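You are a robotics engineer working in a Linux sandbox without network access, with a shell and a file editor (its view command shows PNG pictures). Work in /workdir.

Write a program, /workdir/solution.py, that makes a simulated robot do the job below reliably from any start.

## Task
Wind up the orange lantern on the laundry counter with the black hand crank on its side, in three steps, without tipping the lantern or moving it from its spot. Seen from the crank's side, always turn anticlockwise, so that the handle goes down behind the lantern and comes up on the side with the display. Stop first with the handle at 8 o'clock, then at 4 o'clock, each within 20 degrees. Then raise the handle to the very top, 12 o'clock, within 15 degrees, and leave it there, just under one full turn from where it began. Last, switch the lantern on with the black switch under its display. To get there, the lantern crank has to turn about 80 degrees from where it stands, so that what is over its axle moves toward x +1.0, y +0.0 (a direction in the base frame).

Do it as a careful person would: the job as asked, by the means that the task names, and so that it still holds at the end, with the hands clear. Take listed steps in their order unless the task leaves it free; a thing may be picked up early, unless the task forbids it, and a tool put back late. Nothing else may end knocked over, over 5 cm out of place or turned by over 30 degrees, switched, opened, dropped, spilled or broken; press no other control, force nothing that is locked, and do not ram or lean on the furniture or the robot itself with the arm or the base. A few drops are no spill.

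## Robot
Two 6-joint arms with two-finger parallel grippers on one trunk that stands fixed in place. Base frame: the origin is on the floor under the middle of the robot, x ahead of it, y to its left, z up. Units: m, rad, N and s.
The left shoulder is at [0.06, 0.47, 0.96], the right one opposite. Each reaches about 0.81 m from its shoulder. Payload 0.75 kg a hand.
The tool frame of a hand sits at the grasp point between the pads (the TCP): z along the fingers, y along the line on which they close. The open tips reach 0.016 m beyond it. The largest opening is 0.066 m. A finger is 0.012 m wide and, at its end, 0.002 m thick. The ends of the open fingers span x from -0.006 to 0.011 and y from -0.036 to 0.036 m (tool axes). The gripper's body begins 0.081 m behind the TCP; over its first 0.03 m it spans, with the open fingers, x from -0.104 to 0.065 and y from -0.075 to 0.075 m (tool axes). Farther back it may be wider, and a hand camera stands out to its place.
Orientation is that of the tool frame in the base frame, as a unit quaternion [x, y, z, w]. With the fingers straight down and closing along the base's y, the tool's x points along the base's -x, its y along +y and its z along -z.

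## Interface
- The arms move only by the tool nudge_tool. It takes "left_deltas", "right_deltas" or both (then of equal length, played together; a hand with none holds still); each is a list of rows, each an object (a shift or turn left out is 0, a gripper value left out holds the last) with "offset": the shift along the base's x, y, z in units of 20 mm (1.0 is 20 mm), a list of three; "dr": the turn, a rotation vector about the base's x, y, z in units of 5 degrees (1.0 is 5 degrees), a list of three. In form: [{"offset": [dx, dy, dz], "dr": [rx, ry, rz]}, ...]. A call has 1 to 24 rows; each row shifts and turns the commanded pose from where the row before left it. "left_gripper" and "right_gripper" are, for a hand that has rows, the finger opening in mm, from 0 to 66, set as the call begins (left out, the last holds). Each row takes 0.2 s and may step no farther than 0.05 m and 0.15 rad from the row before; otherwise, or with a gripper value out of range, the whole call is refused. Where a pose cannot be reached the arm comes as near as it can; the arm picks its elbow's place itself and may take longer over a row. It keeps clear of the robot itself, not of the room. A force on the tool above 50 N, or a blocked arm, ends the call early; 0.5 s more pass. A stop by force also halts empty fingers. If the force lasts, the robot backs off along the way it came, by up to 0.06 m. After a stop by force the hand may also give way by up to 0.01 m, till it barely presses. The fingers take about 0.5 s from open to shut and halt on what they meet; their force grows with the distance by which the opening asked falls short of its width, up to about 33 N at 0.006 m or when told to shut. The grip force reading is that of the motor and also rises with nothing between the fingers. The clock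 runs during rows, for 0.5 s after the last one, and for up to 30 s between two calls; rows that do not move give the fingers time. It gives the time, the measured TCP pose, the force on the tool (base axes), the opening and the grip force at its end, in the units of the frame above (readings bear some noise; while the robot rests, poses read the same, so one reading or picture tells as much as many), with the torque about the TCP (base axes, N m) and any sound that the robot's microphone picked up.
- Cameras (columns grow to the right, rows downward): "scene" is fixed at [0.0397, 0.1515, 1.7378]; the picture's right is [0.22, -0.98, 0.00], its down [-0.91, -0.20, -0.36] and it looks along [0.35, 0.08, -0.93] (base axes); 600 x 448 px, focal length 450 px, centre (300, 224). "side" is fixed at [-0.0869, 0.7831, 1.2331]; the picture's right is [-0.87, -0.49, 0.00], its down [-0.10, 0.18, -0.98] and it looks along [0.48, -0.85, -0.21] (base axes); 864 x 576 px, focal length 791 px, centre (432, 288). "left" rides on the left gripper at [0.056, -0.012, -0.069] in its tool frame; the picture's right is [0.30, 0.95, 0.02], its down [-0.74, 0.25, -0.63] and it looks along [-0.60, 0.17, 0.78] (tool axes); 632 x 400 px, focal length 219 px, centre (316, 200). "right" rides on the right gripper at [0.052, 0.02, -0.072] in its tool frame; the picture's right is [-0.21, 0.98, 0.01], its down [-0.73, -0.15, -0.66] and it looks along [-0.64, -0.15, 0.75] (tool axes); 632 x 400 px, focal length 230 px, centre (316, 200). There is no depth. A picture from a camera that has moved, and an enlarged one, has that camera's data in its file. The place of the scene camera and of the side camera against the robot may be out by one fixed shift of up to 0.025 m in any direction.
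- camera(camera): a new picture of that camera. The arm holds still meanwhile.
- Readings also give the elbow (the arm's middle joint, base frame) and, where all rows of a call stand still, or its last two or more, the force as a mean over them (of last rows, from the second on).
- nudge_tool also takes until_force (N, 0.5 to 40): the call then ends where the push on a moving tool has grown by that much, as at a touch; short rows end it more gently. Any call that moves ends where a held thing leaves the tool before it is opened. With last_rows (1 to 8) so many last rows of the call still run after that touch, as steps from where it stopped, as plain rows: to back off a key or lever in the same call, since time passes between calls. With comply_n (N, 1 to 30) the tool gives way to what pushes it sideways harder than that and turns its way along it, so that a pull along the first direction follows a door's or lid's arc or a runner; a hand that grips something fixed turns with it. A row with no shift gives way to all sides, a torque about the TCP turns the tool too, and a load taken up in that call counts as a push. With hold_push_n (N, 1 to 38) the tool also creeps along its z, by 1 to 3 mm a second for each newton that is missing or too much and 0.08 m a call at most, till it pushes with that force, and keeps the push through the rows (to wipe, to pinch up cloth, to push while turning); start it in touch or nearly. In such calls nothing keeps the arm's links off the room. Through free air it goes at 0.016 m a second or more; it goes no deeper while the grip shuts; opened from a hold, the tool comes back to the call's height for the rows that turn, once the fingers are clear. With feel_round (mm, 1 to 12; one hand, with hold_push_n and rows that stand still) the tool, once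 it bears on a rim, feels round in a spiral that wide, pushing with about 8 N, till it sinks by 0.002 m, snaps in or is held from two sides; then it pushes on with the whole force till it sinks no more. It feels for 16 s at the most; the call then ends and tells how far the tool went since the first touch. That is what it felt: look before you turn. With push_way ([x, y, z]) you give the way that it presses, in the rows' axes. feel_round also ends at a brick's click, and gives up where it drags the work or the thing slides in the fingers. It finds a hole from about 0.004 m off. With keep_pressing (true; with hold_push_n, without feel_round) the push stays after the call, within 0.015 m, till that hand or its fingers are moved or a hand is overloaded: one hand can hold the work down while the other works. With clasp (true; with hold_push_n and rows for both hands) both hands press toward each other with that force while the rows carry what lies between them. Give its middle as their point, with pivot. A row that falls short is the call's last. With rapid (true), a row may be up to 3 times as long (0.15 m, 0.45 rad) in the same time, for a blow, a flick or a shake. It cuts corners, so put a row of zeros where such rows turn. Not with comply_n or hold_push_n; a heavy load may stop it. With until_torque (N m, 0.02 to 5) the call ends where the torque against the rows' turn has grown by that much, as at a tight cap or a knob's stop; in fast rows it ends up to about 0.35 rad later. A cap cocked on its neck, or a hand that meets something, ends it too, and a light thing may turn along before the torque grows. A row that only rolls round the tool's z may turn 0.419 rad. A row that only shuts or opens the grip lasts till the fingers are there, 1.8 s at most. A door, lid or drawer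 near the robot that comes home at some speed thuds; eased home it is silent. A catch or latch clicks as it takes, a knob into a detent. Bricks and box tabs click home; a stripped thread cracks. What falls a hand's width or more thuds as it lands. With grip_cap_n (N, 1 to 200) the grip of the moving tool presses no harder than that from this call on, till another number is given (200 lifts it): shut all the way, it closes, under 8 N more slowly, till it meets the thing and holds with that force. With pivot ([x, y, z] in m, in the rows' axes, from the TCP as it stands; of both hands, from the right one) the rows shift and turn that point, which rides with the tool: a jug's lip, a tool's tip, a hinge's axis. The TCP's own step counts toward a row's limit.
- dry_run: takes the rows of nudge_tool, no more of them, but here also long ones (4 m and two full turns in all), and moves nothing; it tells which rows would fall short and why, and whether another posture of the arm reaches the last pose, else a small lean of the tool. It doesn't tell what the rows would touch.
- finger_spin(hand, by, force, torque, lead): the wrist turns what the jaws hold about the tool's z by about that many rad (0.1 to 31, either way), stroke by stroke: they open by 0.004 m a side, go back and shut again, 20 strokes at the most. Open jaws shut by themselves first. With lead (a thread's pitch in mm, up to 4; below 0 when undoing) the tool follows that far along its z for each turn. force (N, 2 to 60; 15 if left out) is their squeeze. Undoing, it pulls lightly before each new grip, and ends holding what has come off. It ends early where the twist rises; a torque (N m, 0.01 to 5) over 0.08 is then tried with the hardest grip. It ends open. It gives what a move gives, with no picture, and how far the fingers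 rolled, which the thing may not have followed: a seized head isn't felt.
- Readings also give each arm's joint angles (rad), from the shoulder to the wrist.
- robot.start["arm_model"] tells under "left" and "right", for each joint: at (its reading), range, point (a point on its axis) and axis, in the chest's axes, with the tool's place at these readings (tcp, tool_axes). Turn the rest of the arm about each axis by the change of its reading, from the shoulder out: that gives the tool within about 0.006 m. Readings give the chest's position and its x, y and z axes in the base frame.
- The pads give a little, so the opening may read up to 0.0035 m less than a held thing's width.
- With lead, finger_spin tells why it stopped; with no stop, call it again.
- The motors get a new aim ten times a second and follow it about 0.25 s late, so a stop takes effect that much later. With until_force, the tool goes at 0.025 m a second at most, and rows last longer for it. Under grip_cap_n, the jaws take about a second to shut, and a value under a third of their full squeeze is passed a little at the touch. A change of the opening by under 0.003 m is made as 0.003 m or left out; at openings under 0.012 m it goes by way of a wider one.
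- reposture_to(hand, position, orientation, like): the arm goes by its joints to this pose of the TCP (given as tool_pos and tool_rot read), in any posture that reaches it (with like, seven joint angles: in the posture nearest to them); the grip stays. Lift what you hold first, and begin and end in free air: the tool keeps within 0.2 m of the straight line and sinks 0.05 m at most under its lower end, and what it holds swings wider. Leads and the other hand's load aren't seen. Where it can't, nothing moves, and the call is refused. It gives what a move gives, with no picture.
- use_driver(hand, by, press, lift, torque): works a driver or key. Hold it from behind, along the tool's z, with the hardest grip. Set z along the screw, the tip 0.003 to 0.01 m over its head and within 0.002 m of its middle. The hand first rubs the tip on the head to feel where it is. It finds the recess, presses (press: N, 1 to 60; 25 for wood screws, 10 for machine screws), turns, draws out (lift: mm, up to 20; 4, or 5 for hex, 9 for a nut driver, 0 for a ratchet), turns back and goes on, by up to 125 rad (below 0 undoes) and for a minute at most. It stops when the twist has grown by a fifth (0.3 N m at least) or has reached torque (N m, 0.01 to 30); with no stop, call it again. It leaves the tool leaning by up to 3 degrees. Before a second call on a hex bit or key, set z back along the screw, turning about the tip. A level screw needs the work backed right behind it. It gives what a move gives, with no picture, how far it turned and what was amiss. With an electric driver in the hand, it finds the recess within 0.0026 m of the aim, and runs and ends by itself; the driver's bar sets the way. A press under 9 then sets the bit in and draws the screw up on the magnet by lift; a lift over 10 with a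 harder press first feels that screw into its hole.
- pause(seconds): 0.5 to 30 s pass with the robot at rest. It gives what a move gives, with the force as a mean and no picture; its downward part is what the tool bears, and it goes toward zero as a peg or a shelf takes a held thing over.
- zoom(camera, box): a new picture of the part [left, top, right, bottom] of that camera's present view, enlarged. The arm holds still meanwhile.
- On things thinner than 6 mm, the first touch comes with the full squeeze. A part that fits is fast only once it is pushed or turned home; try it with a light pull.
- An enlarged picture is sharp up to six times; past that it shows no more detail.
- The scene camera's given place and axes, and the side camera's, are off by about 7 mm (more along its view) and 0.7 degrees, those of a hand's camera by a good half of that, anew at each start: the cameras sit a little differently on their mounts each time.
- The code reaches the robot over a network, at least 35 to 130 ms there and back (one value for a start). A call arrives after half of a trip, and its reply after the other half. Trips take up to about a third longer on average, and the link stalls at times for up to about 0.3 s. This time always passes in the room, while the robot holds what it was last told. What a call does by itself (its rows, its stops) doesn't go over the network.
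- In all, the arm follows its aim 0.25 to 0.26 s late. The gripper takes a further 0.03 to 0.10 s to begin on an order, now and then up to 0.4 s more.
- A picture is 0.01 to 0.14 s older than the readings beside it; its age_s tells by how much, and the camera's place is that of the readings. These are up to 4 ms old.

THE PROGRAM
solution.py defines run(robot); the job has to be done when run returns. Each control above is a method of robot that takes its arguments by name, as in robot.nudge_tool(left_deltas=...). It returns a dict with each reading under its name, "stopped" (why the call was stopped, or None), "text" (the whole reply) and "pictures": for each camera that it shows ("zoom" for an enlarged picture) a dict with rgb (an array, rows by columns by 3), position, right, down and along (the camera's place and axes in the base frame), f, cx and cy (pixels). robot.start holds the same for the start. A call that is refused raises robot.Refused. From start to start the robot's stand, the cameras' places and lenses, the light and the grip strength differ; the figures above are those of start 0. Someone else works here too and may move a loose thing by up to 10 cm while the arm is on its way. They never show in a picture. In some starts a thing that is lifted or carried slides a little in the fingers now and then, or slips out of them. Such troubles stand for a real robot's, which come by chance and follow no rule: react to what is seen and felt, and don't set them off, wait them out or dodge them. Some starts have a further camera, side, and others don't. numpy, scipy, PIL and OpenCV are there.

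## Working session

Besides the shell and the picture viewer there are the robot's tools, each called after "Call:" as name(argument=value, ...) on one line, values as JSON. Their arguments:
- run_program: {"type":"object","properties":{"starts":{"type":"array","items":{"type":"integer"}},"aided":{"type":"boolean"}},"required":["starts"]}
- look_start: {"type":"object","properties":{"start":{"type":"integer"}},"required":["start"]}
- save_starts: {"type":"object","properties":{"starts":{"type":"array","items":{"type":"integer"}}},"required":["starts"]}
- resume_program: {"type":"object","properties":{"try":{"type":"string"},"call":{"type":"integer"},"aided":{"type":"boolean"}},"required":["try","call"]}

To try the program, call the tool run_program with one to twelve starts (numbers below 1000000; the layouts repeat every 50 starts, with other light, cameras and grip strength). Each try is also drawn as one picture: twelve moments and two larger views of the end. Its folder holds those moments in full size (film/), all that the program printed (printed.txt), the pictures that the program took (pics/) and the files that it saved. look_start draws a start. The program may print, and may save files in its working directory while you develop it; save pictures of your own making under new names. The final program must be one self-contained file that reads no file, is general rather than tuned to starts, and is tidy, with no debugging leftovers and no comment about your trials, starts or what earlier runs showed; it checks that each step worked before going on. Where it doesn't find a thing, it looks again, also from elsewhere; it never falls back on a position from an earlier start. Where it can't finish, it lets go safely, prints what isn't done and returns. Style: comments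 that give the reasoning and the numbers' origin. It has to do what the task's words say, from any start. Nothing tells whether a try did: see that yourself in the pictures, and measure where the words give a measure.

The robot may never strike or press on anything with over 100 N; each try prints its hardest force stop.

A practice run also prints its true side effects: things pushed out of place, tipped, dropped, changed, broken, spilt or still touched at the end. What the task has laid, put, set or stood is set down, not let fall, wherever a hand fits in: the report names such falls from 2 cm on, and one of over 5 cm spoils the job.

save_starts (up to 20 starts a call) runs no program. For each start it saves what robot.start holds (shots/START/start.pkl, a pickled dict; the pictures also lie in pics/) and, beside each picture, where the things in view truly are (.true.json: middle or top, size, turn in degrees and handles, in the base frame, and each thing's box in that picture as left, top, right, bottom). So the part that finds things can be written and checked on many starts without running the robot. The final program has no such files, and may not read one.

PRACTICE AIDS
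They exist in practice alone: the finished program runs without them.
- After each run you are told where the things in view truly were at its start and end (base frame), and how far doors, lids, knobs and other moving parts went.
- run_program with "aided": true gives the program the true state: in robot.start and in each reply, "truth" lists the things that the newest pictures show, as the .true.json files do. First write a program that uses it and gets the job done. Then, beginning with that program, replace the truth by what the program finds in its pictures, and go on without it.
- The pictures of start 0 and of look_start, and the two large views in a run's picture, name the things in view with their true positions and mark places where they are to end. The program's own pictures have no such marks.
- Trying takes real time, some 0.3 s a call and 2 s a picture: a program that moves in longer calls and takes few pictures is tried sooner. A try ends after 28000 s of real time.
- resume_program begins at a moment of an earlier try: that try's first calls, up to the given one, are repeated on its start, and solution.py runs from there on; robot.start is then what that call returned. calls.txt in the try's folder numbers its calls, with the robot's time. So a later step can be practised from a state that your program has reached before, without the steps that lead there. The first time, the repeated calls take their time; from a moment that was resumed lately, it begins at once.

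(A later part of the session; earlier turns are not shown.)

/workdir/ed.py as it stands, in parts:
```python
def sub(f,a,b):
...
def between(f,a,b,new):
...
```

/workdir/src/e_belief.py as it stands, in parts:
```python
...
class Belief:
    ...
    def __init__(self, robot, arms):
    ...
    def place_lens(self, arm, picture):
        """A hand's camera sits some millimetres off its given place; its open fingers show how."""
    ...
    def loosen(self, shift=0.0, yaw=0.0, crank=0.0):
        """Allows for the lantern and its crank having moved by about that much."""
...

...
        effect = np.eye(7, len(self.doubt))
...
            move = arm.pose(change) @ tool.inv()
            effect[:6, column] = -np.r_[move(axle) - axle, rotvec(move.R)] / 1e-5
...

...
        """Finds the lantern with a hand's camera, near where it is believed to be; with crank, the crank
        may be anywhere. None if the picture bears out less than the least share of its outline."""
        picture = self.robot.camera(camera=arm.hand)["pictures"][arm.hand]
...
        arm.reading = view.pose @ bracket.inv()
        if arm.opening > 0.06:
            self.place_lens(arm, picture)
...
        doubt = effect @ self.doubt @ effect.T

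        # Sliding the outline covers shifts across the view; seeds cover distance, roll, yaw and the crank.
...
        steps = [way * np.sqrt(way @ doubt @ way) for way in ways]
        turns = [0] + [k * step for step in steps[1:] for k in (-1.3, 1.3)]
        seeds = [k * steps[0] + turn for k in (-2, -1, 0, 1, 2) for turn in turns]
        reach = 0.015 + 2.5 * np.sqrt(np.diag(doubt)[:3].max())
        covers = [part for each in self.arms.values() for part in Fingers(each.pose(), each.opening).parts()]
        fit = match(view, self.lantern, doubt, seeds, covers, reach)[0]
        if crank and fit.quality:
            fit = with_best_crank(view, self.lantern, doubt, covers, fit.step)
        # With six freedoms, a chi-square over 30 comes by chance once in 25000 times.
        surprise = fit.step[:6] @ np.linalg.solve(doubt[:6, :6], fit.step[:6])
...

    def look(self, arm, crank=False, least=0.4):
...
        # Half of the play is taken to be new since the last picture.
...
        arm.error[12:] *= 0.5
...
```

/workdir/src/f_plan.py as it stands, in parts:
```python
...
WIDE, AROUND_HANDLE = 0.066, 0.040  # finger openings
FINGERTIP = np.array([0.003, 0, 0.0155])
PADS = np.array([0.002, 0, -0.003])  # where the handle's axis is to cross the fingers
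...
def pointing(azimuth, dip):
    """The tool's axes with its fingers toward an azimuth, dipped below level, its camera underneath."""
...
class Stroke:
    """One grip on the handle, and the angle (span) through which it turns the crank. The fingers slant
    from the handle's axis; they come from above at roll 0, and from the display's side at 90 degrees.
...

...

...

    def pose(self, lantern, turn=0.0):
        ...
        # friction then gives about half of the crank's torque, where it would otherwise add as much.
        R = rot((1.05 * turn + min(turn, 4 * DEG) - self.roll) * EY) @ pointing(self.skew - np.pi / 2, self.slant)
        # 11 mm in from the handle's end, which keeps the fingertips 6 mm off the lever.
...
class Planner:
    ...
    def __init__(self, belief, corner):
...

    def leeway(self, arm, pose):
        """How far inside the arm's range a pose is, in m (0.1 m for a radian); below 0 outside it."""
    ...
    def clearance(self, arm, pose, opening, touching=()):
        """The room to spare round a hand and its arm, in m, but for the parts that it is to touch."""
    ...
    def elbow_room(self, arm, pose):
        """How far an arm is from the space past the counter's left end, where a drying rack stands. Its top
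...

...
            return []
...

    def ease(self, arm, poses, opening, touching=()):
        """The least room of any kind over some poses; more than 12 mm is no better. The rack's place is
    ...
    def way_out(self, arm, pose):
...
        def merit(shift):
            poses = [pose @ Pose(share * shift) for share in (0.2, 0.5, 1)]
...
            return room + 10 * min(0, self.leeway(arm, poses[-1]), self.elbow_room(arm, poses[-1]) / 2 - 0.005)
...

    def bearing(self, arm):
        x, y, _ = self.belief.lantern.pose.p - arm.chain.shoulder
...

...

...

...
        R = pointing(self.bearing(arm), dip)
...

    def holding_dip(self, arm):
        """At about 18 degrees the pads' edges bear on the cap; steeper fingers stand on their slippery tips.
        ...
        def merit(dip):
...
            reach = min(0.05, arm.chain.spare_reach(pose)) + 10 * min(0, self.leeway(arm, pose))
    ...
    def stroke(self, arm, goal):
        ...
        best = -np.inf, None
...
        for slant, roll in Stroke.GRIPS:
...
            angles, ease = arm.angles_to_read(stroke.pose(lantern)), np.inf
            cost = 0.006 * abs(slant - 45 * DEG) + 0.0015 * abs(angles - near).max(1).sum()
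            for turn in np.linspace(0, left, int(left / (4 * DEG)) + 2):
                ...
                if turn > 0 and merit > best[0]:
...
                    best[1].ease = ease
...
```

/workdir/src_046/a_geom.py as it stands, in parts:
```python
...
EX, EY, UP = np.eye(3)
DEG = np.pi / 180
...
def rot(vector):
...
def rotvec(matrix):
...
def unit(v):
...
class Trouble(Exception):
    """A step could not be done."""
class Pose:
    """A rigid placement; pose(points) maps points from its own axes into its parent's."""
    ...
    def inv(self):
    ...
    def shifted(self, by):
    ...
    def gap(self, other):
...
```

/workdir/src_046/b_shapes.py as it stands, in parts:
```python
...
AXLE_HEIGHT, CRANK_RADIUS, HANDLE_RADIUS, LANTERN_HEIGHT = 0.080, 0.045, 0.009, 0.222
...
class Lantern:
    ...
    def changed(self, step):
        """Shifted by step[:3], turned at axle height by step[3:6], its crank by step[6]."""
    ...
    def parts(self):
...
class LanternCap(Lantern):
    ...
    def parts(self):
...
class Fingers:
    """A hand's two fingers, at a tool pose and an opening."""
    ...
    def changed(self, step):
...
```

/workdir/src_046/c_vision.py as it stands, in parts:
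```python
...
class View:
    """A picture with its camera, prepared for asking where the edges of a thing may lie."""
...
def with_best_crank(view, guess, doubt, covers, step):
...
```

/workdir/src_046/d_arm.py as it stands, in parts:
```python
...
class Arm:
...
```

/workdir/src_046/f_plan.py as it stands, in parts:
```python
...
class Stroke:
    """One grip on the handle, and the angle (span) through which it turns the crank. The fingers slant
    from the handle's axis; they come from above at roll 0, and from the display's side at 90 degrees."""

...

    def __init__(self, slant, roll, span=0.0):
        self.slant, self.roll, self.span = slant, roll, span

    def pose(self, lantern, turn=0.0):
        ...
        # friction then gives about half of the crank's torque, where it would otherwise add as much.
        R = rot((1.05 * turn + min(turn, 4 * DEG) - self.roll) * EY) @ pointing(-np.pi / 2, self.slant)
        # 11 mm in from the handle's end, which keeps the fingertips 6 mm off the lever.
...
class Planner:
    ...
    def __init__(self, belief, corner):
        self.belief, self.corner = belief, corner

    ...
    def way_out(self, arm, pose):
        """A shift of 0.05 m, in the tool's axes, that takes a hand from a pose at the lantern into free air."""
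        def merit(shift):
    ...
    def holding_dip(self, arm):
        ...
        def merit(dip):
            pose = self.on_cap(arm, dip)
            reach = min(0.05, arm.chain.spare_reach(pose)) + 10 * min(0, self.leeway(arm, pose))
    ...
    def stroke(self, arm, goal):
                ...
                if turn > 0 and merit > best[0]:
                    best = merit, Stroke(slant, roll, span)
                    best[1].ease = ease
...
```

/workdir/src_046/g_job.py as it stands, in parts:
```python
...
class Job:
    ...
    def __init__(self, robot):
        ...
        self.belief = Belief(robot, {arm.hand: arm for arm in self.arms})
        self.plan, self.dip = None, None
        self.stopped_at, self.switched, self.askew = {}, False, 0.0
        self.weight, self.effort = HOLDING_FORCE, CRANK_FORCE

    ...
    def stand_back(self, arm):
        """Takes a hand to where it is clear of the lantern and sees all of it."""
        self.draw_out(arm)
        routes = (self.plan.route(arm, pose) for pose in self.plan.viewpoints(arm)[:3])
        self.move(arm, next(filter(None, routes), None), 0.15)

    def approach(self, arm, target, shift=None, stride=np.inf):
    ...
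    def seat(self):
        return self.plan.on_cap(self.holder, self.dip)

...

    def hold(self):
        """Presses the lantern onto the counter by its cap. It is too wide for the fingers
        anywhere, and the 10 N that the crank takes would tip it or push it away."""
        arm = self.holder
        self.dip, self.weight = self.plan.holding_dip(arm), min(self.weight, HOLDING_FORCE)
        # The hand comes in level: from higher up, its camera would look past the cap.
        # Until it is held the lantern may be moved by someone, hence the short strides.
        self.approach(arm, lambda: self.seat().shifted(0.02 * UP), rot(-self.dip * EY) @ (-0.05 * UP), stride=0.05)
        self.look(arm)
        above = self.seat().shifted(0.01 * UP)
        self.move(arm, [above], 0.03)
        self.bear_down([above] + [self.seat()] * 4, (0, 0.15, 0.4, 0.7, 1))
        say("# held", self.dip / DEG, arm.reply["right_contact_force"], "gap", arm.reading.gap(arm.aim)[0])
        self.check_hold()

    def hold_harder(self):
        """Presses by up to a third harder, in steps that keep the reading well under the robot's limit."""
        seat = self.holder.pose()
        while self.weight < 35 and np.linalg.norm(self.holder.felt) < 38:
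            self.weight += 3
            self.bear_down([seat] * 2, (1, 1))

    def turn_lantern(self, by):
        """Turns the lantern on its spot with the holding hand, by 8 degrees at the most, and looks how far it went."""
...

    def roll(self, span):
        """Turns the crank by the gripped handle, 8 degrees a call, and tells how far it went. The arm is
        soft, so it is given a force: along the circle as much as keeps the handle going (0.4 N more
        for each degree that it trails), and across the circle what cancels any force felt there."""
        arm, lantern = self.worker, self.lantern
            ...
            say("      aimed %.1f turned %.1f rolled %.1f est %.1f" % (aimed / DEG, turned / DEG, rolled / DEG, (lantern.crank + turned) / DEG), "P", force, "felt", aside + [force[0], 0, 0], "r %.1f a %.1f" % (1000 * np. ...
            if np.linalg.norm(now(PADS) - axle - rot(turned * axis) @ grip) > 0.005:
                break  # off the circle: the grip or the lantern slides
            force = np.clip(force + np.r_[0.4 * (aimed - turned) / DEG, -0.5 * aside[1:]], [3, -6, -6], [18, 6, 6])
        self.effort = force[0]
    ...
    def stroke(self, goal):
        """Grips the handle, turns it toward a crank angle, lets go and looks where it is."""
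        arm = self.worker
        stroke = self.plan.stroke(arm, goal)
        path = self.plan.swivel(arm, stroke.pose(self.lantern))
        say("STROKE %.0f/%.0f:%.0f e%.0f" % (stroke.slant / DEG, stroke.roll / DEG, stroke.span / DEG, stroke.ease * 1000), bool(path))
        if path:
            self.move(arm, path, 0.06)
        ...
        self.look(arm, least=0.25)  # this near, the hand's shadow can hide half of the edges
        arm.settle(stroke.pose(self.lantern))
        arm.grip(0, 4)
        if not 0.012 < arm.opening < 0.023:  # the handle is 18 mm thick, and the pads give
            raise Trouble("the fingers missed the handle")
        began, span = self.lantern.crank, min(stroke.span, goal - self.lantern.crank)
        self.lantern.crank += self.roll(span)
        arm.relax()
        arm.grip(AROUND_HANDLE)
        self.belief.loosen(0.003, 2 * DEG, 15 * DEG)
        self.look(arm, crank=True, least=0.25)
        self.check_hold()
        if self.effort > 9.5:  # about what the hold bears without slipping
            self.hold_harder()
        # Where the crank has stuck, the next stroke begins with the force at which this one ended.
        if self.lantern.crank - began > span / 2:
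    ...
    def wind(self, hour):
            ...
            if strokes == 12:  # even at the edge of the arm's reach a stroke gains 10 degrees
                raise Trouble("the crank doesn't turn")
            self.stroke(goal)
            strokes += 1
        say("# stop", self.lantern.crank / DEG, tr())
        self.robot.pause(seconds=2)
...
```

```bash
cd /workdir && cat > e1.py <<'P'
from ed import *
between('e_belief.py','    def look(self, arm, crank=False','',
'''    def effect(self, arm):
        """How each error shows to a hand's camera: that of the arm as the opposite move of the lantern."""
        axle, tool = self.lantern.pose(AXLE_HEIGHT * UP), arm.pose()
        effect = np.eye(7, len(self.doubt))
        for column, change in enumerate(1e-5 * np.eye(18), self.slots[arm.hand].start):
            move = arm.pose(change) @ tool.inv()
            effect[:6, column] = -np.r_[move(axle) - axle, rotvec(move.R)] / 1e-5
        return effect

    def sight(self, arm, crank=False, least=0.4):
        """Finds the lantern with a hand's camera, near where it is believed to be; with crank, the crank
        may be anywhere. None if the picture bears out less than the least share of its outline."""
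        picture = self.robot.camera(camera=arm.hand)["pictures"][arm.hand]
        view, bracket = View(picture), self.brackets[arm.hand]
        arm.reading = view.pose @ bracket.inv()
        if arm.opening > 0.06:
            self.place_lens(arm, picture)
        view.pose = arm.pose() @ bracket.shifted(self.lens_shifts[arm.hand])
        effect = self.effect(arm)
        doubt = effect @ self.doubt @ effect.T

        # Sliding the outline covers shifts across the view; seeds cover distance, roll, yaw and the crank.
        toward = unit(self.lantern.pose(AXLE_HEIGHT * UP) - view.pose.p)
        ways = np.r_[toward, np.zeros(4)], np.r_[np.zeros(3), toward, 0], np.eye(7)[5], np.eye(7)[6]
        steps = [way * np.sqrt(way @ doubt @ way) for way in ways]
        turns = [0] + [k * step for step in steps[1:] for k in (-1.3, 1.3)]
        seeds = [k * steps[0] + turn for k in (-2, -1, 0, 1, 2) for turn in turns]
        reach = 0.015 + 2.5 * np.sqrt(np.diag(doubt)[:3].max())
        covers = [part for each in self.arms.values() for part in Fingers(each.pose(), each.opening).parts()]
        fit = match(view, self.lantern, doubt, seeds, covers, reach)[0]
        if crank and fit.quality:
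            fit = with_best_crank(view, self.lantern, doubt, covers, fit.step)
        # With six freedoms, a chi-square over 30 comes by chance once in 25000 times.
        surprise = fit.step[:6] @ np.linalg.solve(doubt[:6, :6], fit.step[:6])
        return fit if fit.quality >= least and len(fit.weight) >= 60 and surprise <= 30 else None

    def look(self, arm, crank=False, least=0.4):
        """A sight of the lantern that also corrects the belief."""
        # Half of the play is taken to be new since the last picture.
        play = slice(self.slots[arm.hand].stop - 6, self.slots[arm.hand].stop)
        arm.error[12:] *= 0.5
        self.doubt[play] *= 0.5
        self.doubt[:, play] *= 0.5
        self.doubt[play, play] += 0.75 * self.PLAY
        fit = self.sight(arm, crank, least)
        if fit:
            effect = self.effect(arm)
            doubt = effect @ self.doubt @ effect.T
            gain = self.doubt @ effect.T @ np.linalg.inv(doubt)
            change = gain @ fit.step
            self.doubt -= gain @ (doubt - fit.covariance) @ gain.T
            self.lantern = self.lantern.changed(change[:7])
            for hand, each in self.arms.items():
                each.error += change[self.slots[hand]]
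        return fit
''')
F='f_plan.py'
sub(F,'''they come from above at roll 0, and from the display's side at 90 degrees."""''',
'''they come from above at roll 0, and from the display's side at 90 degrees.
    With a skew the pads lie across the handle by that angle, so that they wring the lantern about the vertical."""''')
sub(F,'''    def __init__(self, slant, roll, span=0.0):
        self.slant, self.roll, self.span = slant, roll, span''','''    def __init__(self, slant, roll, skew=0.0, span=0.0):
        self.slant, self.roll, self.skew, self.span = slant, roll, skew, span''')
sub(F,'pointing(-np.pi / 2, self.slant)','pointing(self.skew - np.pi / 2, self.slant)')
sub(F,'self.belief, self.corner = belief, corner','self.belief, self.corner, self.braced = belief, corner, False')
sub(F,'''    def ease(self, arm, poses''','''    def over_rack(self, arm):
        """Poses that take a hand from the far side of the rack's top bar up, back and round to the counter;
        none for a hand on this side. In the raised posture, the whole hand is 0.07 m above the bar."""
        if self.corner.inv()(arm.pose().p)[1] < 0.265:
            return []
        now = arm.chain.angles(arm.pose())
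        raised = np.r_[now[0], -0.4, 1.1, 0, 1.3, now[5]]
        swung = np.r_[self.bearing(arm), raised[1:5], 0]
        return [arm.chain.tool(angles) for angles in np.r_[np.linspace(now, raised, 10), np.linspace(raised, swung, 16)]]

    def ease(self, arm, poses''')
between(F,'''        """A shift of 0.05 m, in''','''    def bearing''','''        """A shift of up to 0.05 m, in the tool's axes, that takes a hand from a pose at the lantern into free air."""
        def merit(shift):
            poses = [pose @ Pose(share * shift) for share in (0.2, 0.5, 1)]
            room = sum(min(0.025, self.clearance(arm, each, arm.opening)) for each in poses) + 0.1 * np.linalg.norm(shift)
            return room + 10 * min(0, self.leeway(arm, poses[-1]), self.elbow_room(arm, poses[-1]) / 2 - 0.005)
        ways = product((0, -20, 20, -40, 40, -60, 60), (0.05, 0.035, 0.02, 0.01))
        return max((rot(angle * DEG * EY) @ (-length * UP) for angle, length in ways), key=merit)

''')
between(F,'    def on_cap(','    def holding_dip','''    def thrust(self):
        """The share of the coming stroke's force that goes toward the lantern's back, taken 20 degrees into
        the stroke. It is only braced against once the lantern has slid, since that costs reach and time."""
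        return self.braced * np.cos(self.belief.lantern.crank + 20 * DEG)

    def cap_depth(self, arm):
        """How far past the cap's middle the fingertips stand: where a sliding lantern has to push them uphill."""
        onward = self.thrust() * self.belief.lantern.pose.R[:, 0] @ rot(self.bearing(arm) * UP)[:, 0]
        return 0.008 if onward > -0.25 else -0.012

    def on_cap(self, arm, dip, depth):
        """The open fingers laid astride the cap, which is 6 mm lower there, their tips a depth past its middle."""
        R = pointing(self.bearing(arm), dip)
        return Pose(self.belief.lantern.pose((LANTERN_HEIGHT - 0.006) * UP) - R @ [0.010, 0, FINGERTIP[2] - depth], R)

''')
sub(F,'pose = self.on_cap(arm, dip)','pose = self.on_cap(arm, dip, 0.008)')
sub(F,'''        for slant, roll in Stroke.GRIPS:
            stroke = Stroke(slant, roll)
''','''        skew = 8 * DEG * self.thrust()  # about 0.4 N m, half of what the handle's force does to turn the lantern
        for slant, roll in Stroke.GRIPS:
            stroke = Stroke(slant, roll, skew)
''')
sub(F,'Stroke(slant, roll, span)','Stroke(slant, roll, skew, span)')
P
python e1.py; grep -n "no grip on the handle" -B3 -A3 src/f_plan.py
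```

```text
258-                    best = merit, Stroke(slant, roll, skew, span)
259-                    best[1].ease = ease
260-        if not best[1]:
261:            raise Trouble("no grip on the handle is within reach")
262-        return best[1]
263-
264-    def press(self, arm):
```

```bash
cd /workdir && cat > e1.py <<'P'
from ed import *
F='f_plan.py'
sub(F,'''        skew = 8 * DEG * self.thrust()  # about 0.4 N m, half of what the handle's force does to turn the lantern
        for slant, roll in Stroke.GRIPS:
''','''        bracing = 8 * DEG * self.thrust()  # about 0.4 N m, half of what the handle's force does to turn the lantern
        for (slant, roll), skew in product(Stroke.GRIPS, {bracing, 0.0}):
''')
sub(F,'''0.0015 * abs(angles - near).max(1).sum()''','''0.0015 * abs(angles - near).max(1).sum() + 0.06 * abs(skew - bracing)''')
J='g_job.py'
sub(J,'''        self.plan, self.dip = None, None
        self.stopped_at, self.switched, self.askew = {}, False, 0.0
''','''        self.plan, self.dip, self.depth = None, None, None
        self.stopped_at, self.switched, self.askew, self.slid = {}, False, 0.0, np.zeros(2)
''')
sub(J,'''        self.draw_out(arm)
        routes = (''','''        self.draw_out(arm)
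        if self.plan.over_rack(arm):
            self.move(arm, self.plan.over_rack(arm), 0.1)
        routes = (''')
sub(J,'self.plan.on_cap(self.holder, self.dip)','self.plan.on_cap(self.holder, self.dip, self.depth)')
between(J,'    def hold(self)','    def hold_harder','''    def hold(self):
        """Presses the lantern onto the counter by its cap. It is too wide for the fingers
        anywhere, and the 10 N that the crank takes would tip it or push it away."""
        arm = self.holder
        self.dip, self.depth = self.plan.holding_dip(arm), self.plan.cap_depth(arm)
        # The hand comes in level: from higher up, its camera would look past the cap.
        # Until it is held the lantern may be moved by someone, hence the short strides.
        self.approach(arm, lambda: self.seat().shifted(0.02 * UP), rot(-self.dip * EY) @ (-0.05 * UP), stride=0.05)
        self.set_down()

    def set_down(self):
        """Lowers the holding hand from just above the cap and lets it bear on it."""
        self.look(self.holder)
        above, self.weight = self.seat().shifted(0.01 * UP), min(self.weight, HOLDING_FORCE)
        self.move(self.holder, [above], 0.03)
        self.bear_down([above] + [self.seat()] * 4, (0, 0.15, 0.4, 0.7, 1))
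        say("# held", self.dip / DEG, self.depth, self.holder.felt, "gap", self.holder.reading.gap(self.holder.aim)[0])
        self.check_hold()

''')
sub(J,'''    def turn_lantern(self''','''    def brace(self):
        """Sets the holding hand against the coming stroke. It leans against 0.4 of the stroke's level
        force, which is the share of the cap's height at which the axle lies."""
        arm, self.depth = self.holder, self.plan.cap_depth(self.holder)
        if arm.pose().gap(self.seat())[0] > 0.005:
            arm.relax()
            self.move(arm, [arm.pose().shifted(0.015 * UP), self.seat().shifted(0.02 * UP)], 0.04)
            self.set_down()
        self.hold_harder()
        self.bear_down([arm.pose()] * 2, (1, 1), -0.4 * self.effort * self.plan.thrust() * self.lantern.pose.R[:, 0])

    def globe(self):
        """Where on the counter the holding hand's camera sees the middle of the globe, right before it."""
        fit = self.belief.sight(self.holder, least=0.3)
        return (fit.thing if fit else self.lantern).pose(0.165 * UP)[:2]

    def turn_lantern(self''')
sub(J,'''    def roll(self, span):
        """Turns the crank by the gripped handle, 8 degrees a call, and tells how far it went. The arm is
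        soft, so it is given a force: along the circle as much as keeps the handle going (0.4 N more
        for each degree that it trails), and across the circle what cancels any force felt there."""''',
'''    def roll(self, span, globe):
        """Turns the crank by the gripped handle, 8 degrees a call while the globe stays in its place, and tells how
        far it went. The arm is soft, so it is given a force: along the circle as much as keeps the handle
        going (0.4 N more for each degree that it trails), and across the circle what cancels any force felt there."""''')
sub(J,'''            if np.linalg.norm(now(PADS) - axle - rot(turned * axis) @ grip) > 0.005:
                break  # off the circle: the grip or the lantern slides
''','''            shift = np.linalg.norm(self.globe() - globe)
            say("# g %.1f" % (1000 * shift))
            if shift > 0.003:  # three times the pictures' scatter
                self.plan.braced = True
                break
            if np.linalg.norm(now(PADS) - axle - rot(turned * axis) @ grip) > 0.005:
                break  # off the circle: the grip slides
''')
sub(J,'''        arm = self.worker
        stroke = self.plan.stroke(arm, goal)
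''','''        arm = self.worker
        if self.plan.braced:
            self.brace()
        stroke = self.plan.stroke(arm, goal)
''')
between(J,'''        arm.settle(stroke.pose(self.lantern))''','''        self.check_hold()
        if self.effort''','''        arm.settle(stroke.pose(self.lantern))
        self.belief.loosen(0.003, 2 * DEG, 15 * DEG)
        globe = self.globe()
        arm.grip(0, 4)
        if not 0.012 < arm.opening < 0.023:  # the handle is 18 mm thick, and the pads give
            raise Trouble("the fingers missed the handle")
        began, span = self.lantern.crank, min(stroke.span, goal - self.lantern.crank)
        self.lantern.crank += self.roll(span, globe)
        arm.relax()
        arm.grip(AROUND_HANDLE)
        self.slid += self.globe() - globe
        say("# slid", self.slid * 1000)
        self.look(arm, crank=True, least=0.25)
''')
sub(J,'''                raise Trouble("the crank doesn't turn")
''','''                raise Trouble("the crank doesn't turn")
            if np.linalg.norm(self.slid) > 0.035:  # one more slip might take it the 0.05 m that count as out of place
                raise Trouble("the lantern slides away under the hand")
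''')
P
python e1.py; cat > t.sh <<'Q'
#!/bin/sh
# compact stroke trace
python - "$@" 2>/dev/null <<'P'
import sys,re,glob
L=open(glob.glob(f'runs/{sys.argv[1]}/trace.txt')[0]).read().split('\n')
def tidy(s): return re.sub(' +',' ',s.replace('sw -10.0 ','').replace('|| crank','c').replace(' tilt 0',''))
for i,l in enumerate(L):
    if l.startswith('# g '): print(' g',l[4:],re.search(r'q\S+ n\d+',L[i-1]).group(0),end='')
    elif l.startswith(('# slid','# seat')): print(' ',tidy(l[2:].split('||')[0]),end='')
    elif l.startswith('#   sweep'): print(' ',tidy(re.sub(r'sup \S+ \d+','',l[4:])),end='')
    elif l.startswith(('STROKE','NOTE','#')): print('\n'+tidy(l[:200]),end='')
    elif 'aimed' in l:
        p=L[i-1];print('\n'+tidy(re.sub(r' est \S+','',l).replace('aimed ','').replace('turned','t').replace('rolled','ro')+' '+p[p.find(' w 0'):]),end='')
print()
P
Q
cat > ov.py <<'P'

HOLDING_FORCE=19.0
Job.hold_harder=lambda s:None
P
./mk.sh ov.py
```

```text
(no output)
```

Call:
run_program(starts=[102], aided=true)

```text
start 102: the program ran to its end; ended at 981 s after 701 calls; force stops 0; side effects: lantern was pushed out of place; picture: runs/049_start102/film.png
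truly, at the start (base frame, m): lantern crank middle [0.412, 0.158, 0.981], turned to 40.0 degrees (shut 0.0, open 360.0); lantern switch middle [0.418, 0.064, 0.919], turned to -10.0 degrees (shut -10.0, open 10.0); wind-up lantern middle [0.447, 0.104, 0.986], turned -37.0 degrees; canvas shoe middle [0.469, -0.239, 0.912], turned 3.0 degrees; hand towel middle [0.466, 0.59, 0.936], its own corners [[0.298, 0.548, 0.818], [0.617, 0.595, 0.808], [0.627, 0.612, 0.84], [0.311, 0.596, 0.82]], 12% lying open; shoe dryer button middle [0.575, -0.266, 0.895], slid to -0.0 (shut 0.0, open 0.003); tea towel middle [0.61, 0.521, 1.188], its own corners [[0.467, 0.502, 1.085], [0.741, 0.519, 1.094], [0.746, 0.55, 1.087], [0.476, 0.523, 1.096]], 12% lying open
truly, at the end (base frame, m): lantern crank middle [0.515, 0.14, 0.983], turned to 327.6 degrees (shut 0.0, open 360.0); lantern switch middle [0.459, 0.179, 0.92], turned to 10.0 degrees (shut -10.0, open 10.0); wind-up lantern middle [0.452, 0.13, 0.986], turned 172.0 degrees; canvas shoe middle [0.469, -0.239, 0.912], turned 3.0 degrees; tea towel middle [0.61, 0.521, 1.188], its own corners [[0.467, 0.502, 1.085], [0.741, 0.519, 1.094], [0.746, 0.55, 1.087], [0.476, 0.523, 1.096]], 12% lying open; hand towel middle [0.466, 0.59, 0.936], its own corners [[0.298, 0.548, 0.818], [0.617, 0.595, 0.808], [0.627, 0.612, 0.84], [0.311, 0.596, 0.82]], 12% lying open
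truly, parts that move: lantern crank turns from 0 (shut) to 360 (open) degrees: 40 at the start, 40 to 327.6 on the way, 327.6 at the end; lantern switch turns from -10 (shut) to 10 (open) degrees: -10 at the start, -10 to 10 on the way, 10 at the end; shoe dryer button slides from 0 (shut) to 3 (open) mm: -0 at the start, -0 to -0 on the way, -0 at the end; sewing drawer slides from 0 (shut) to 390 (open) mm: 0 at the start, 0 to 0 on the way, 0 at the end
The handle rests -4 degrees from 8 o'clock.
The handle rests +0 degrees from 4 o'clock.
Letting go: the crank doesn't turn
Letting go: the holding hand is off the cap
The handle rests +12 degrees from 12 o'clock.
The switch has clicked over.
{'tilt': 0, 'back': 0.4, 'top': 327.6, 'shift': 35, 'yaw': 217.0, 't': 981.1} || crank 327.6 sw 10.0 d[ 5 26] yaw +209 tilt 0 ['# LOOK AGAIN'] ['pressed 27 [-48.8   5.1  62.2]', 'pressed 3 [-55.1  -0.5  49.7] ']
```

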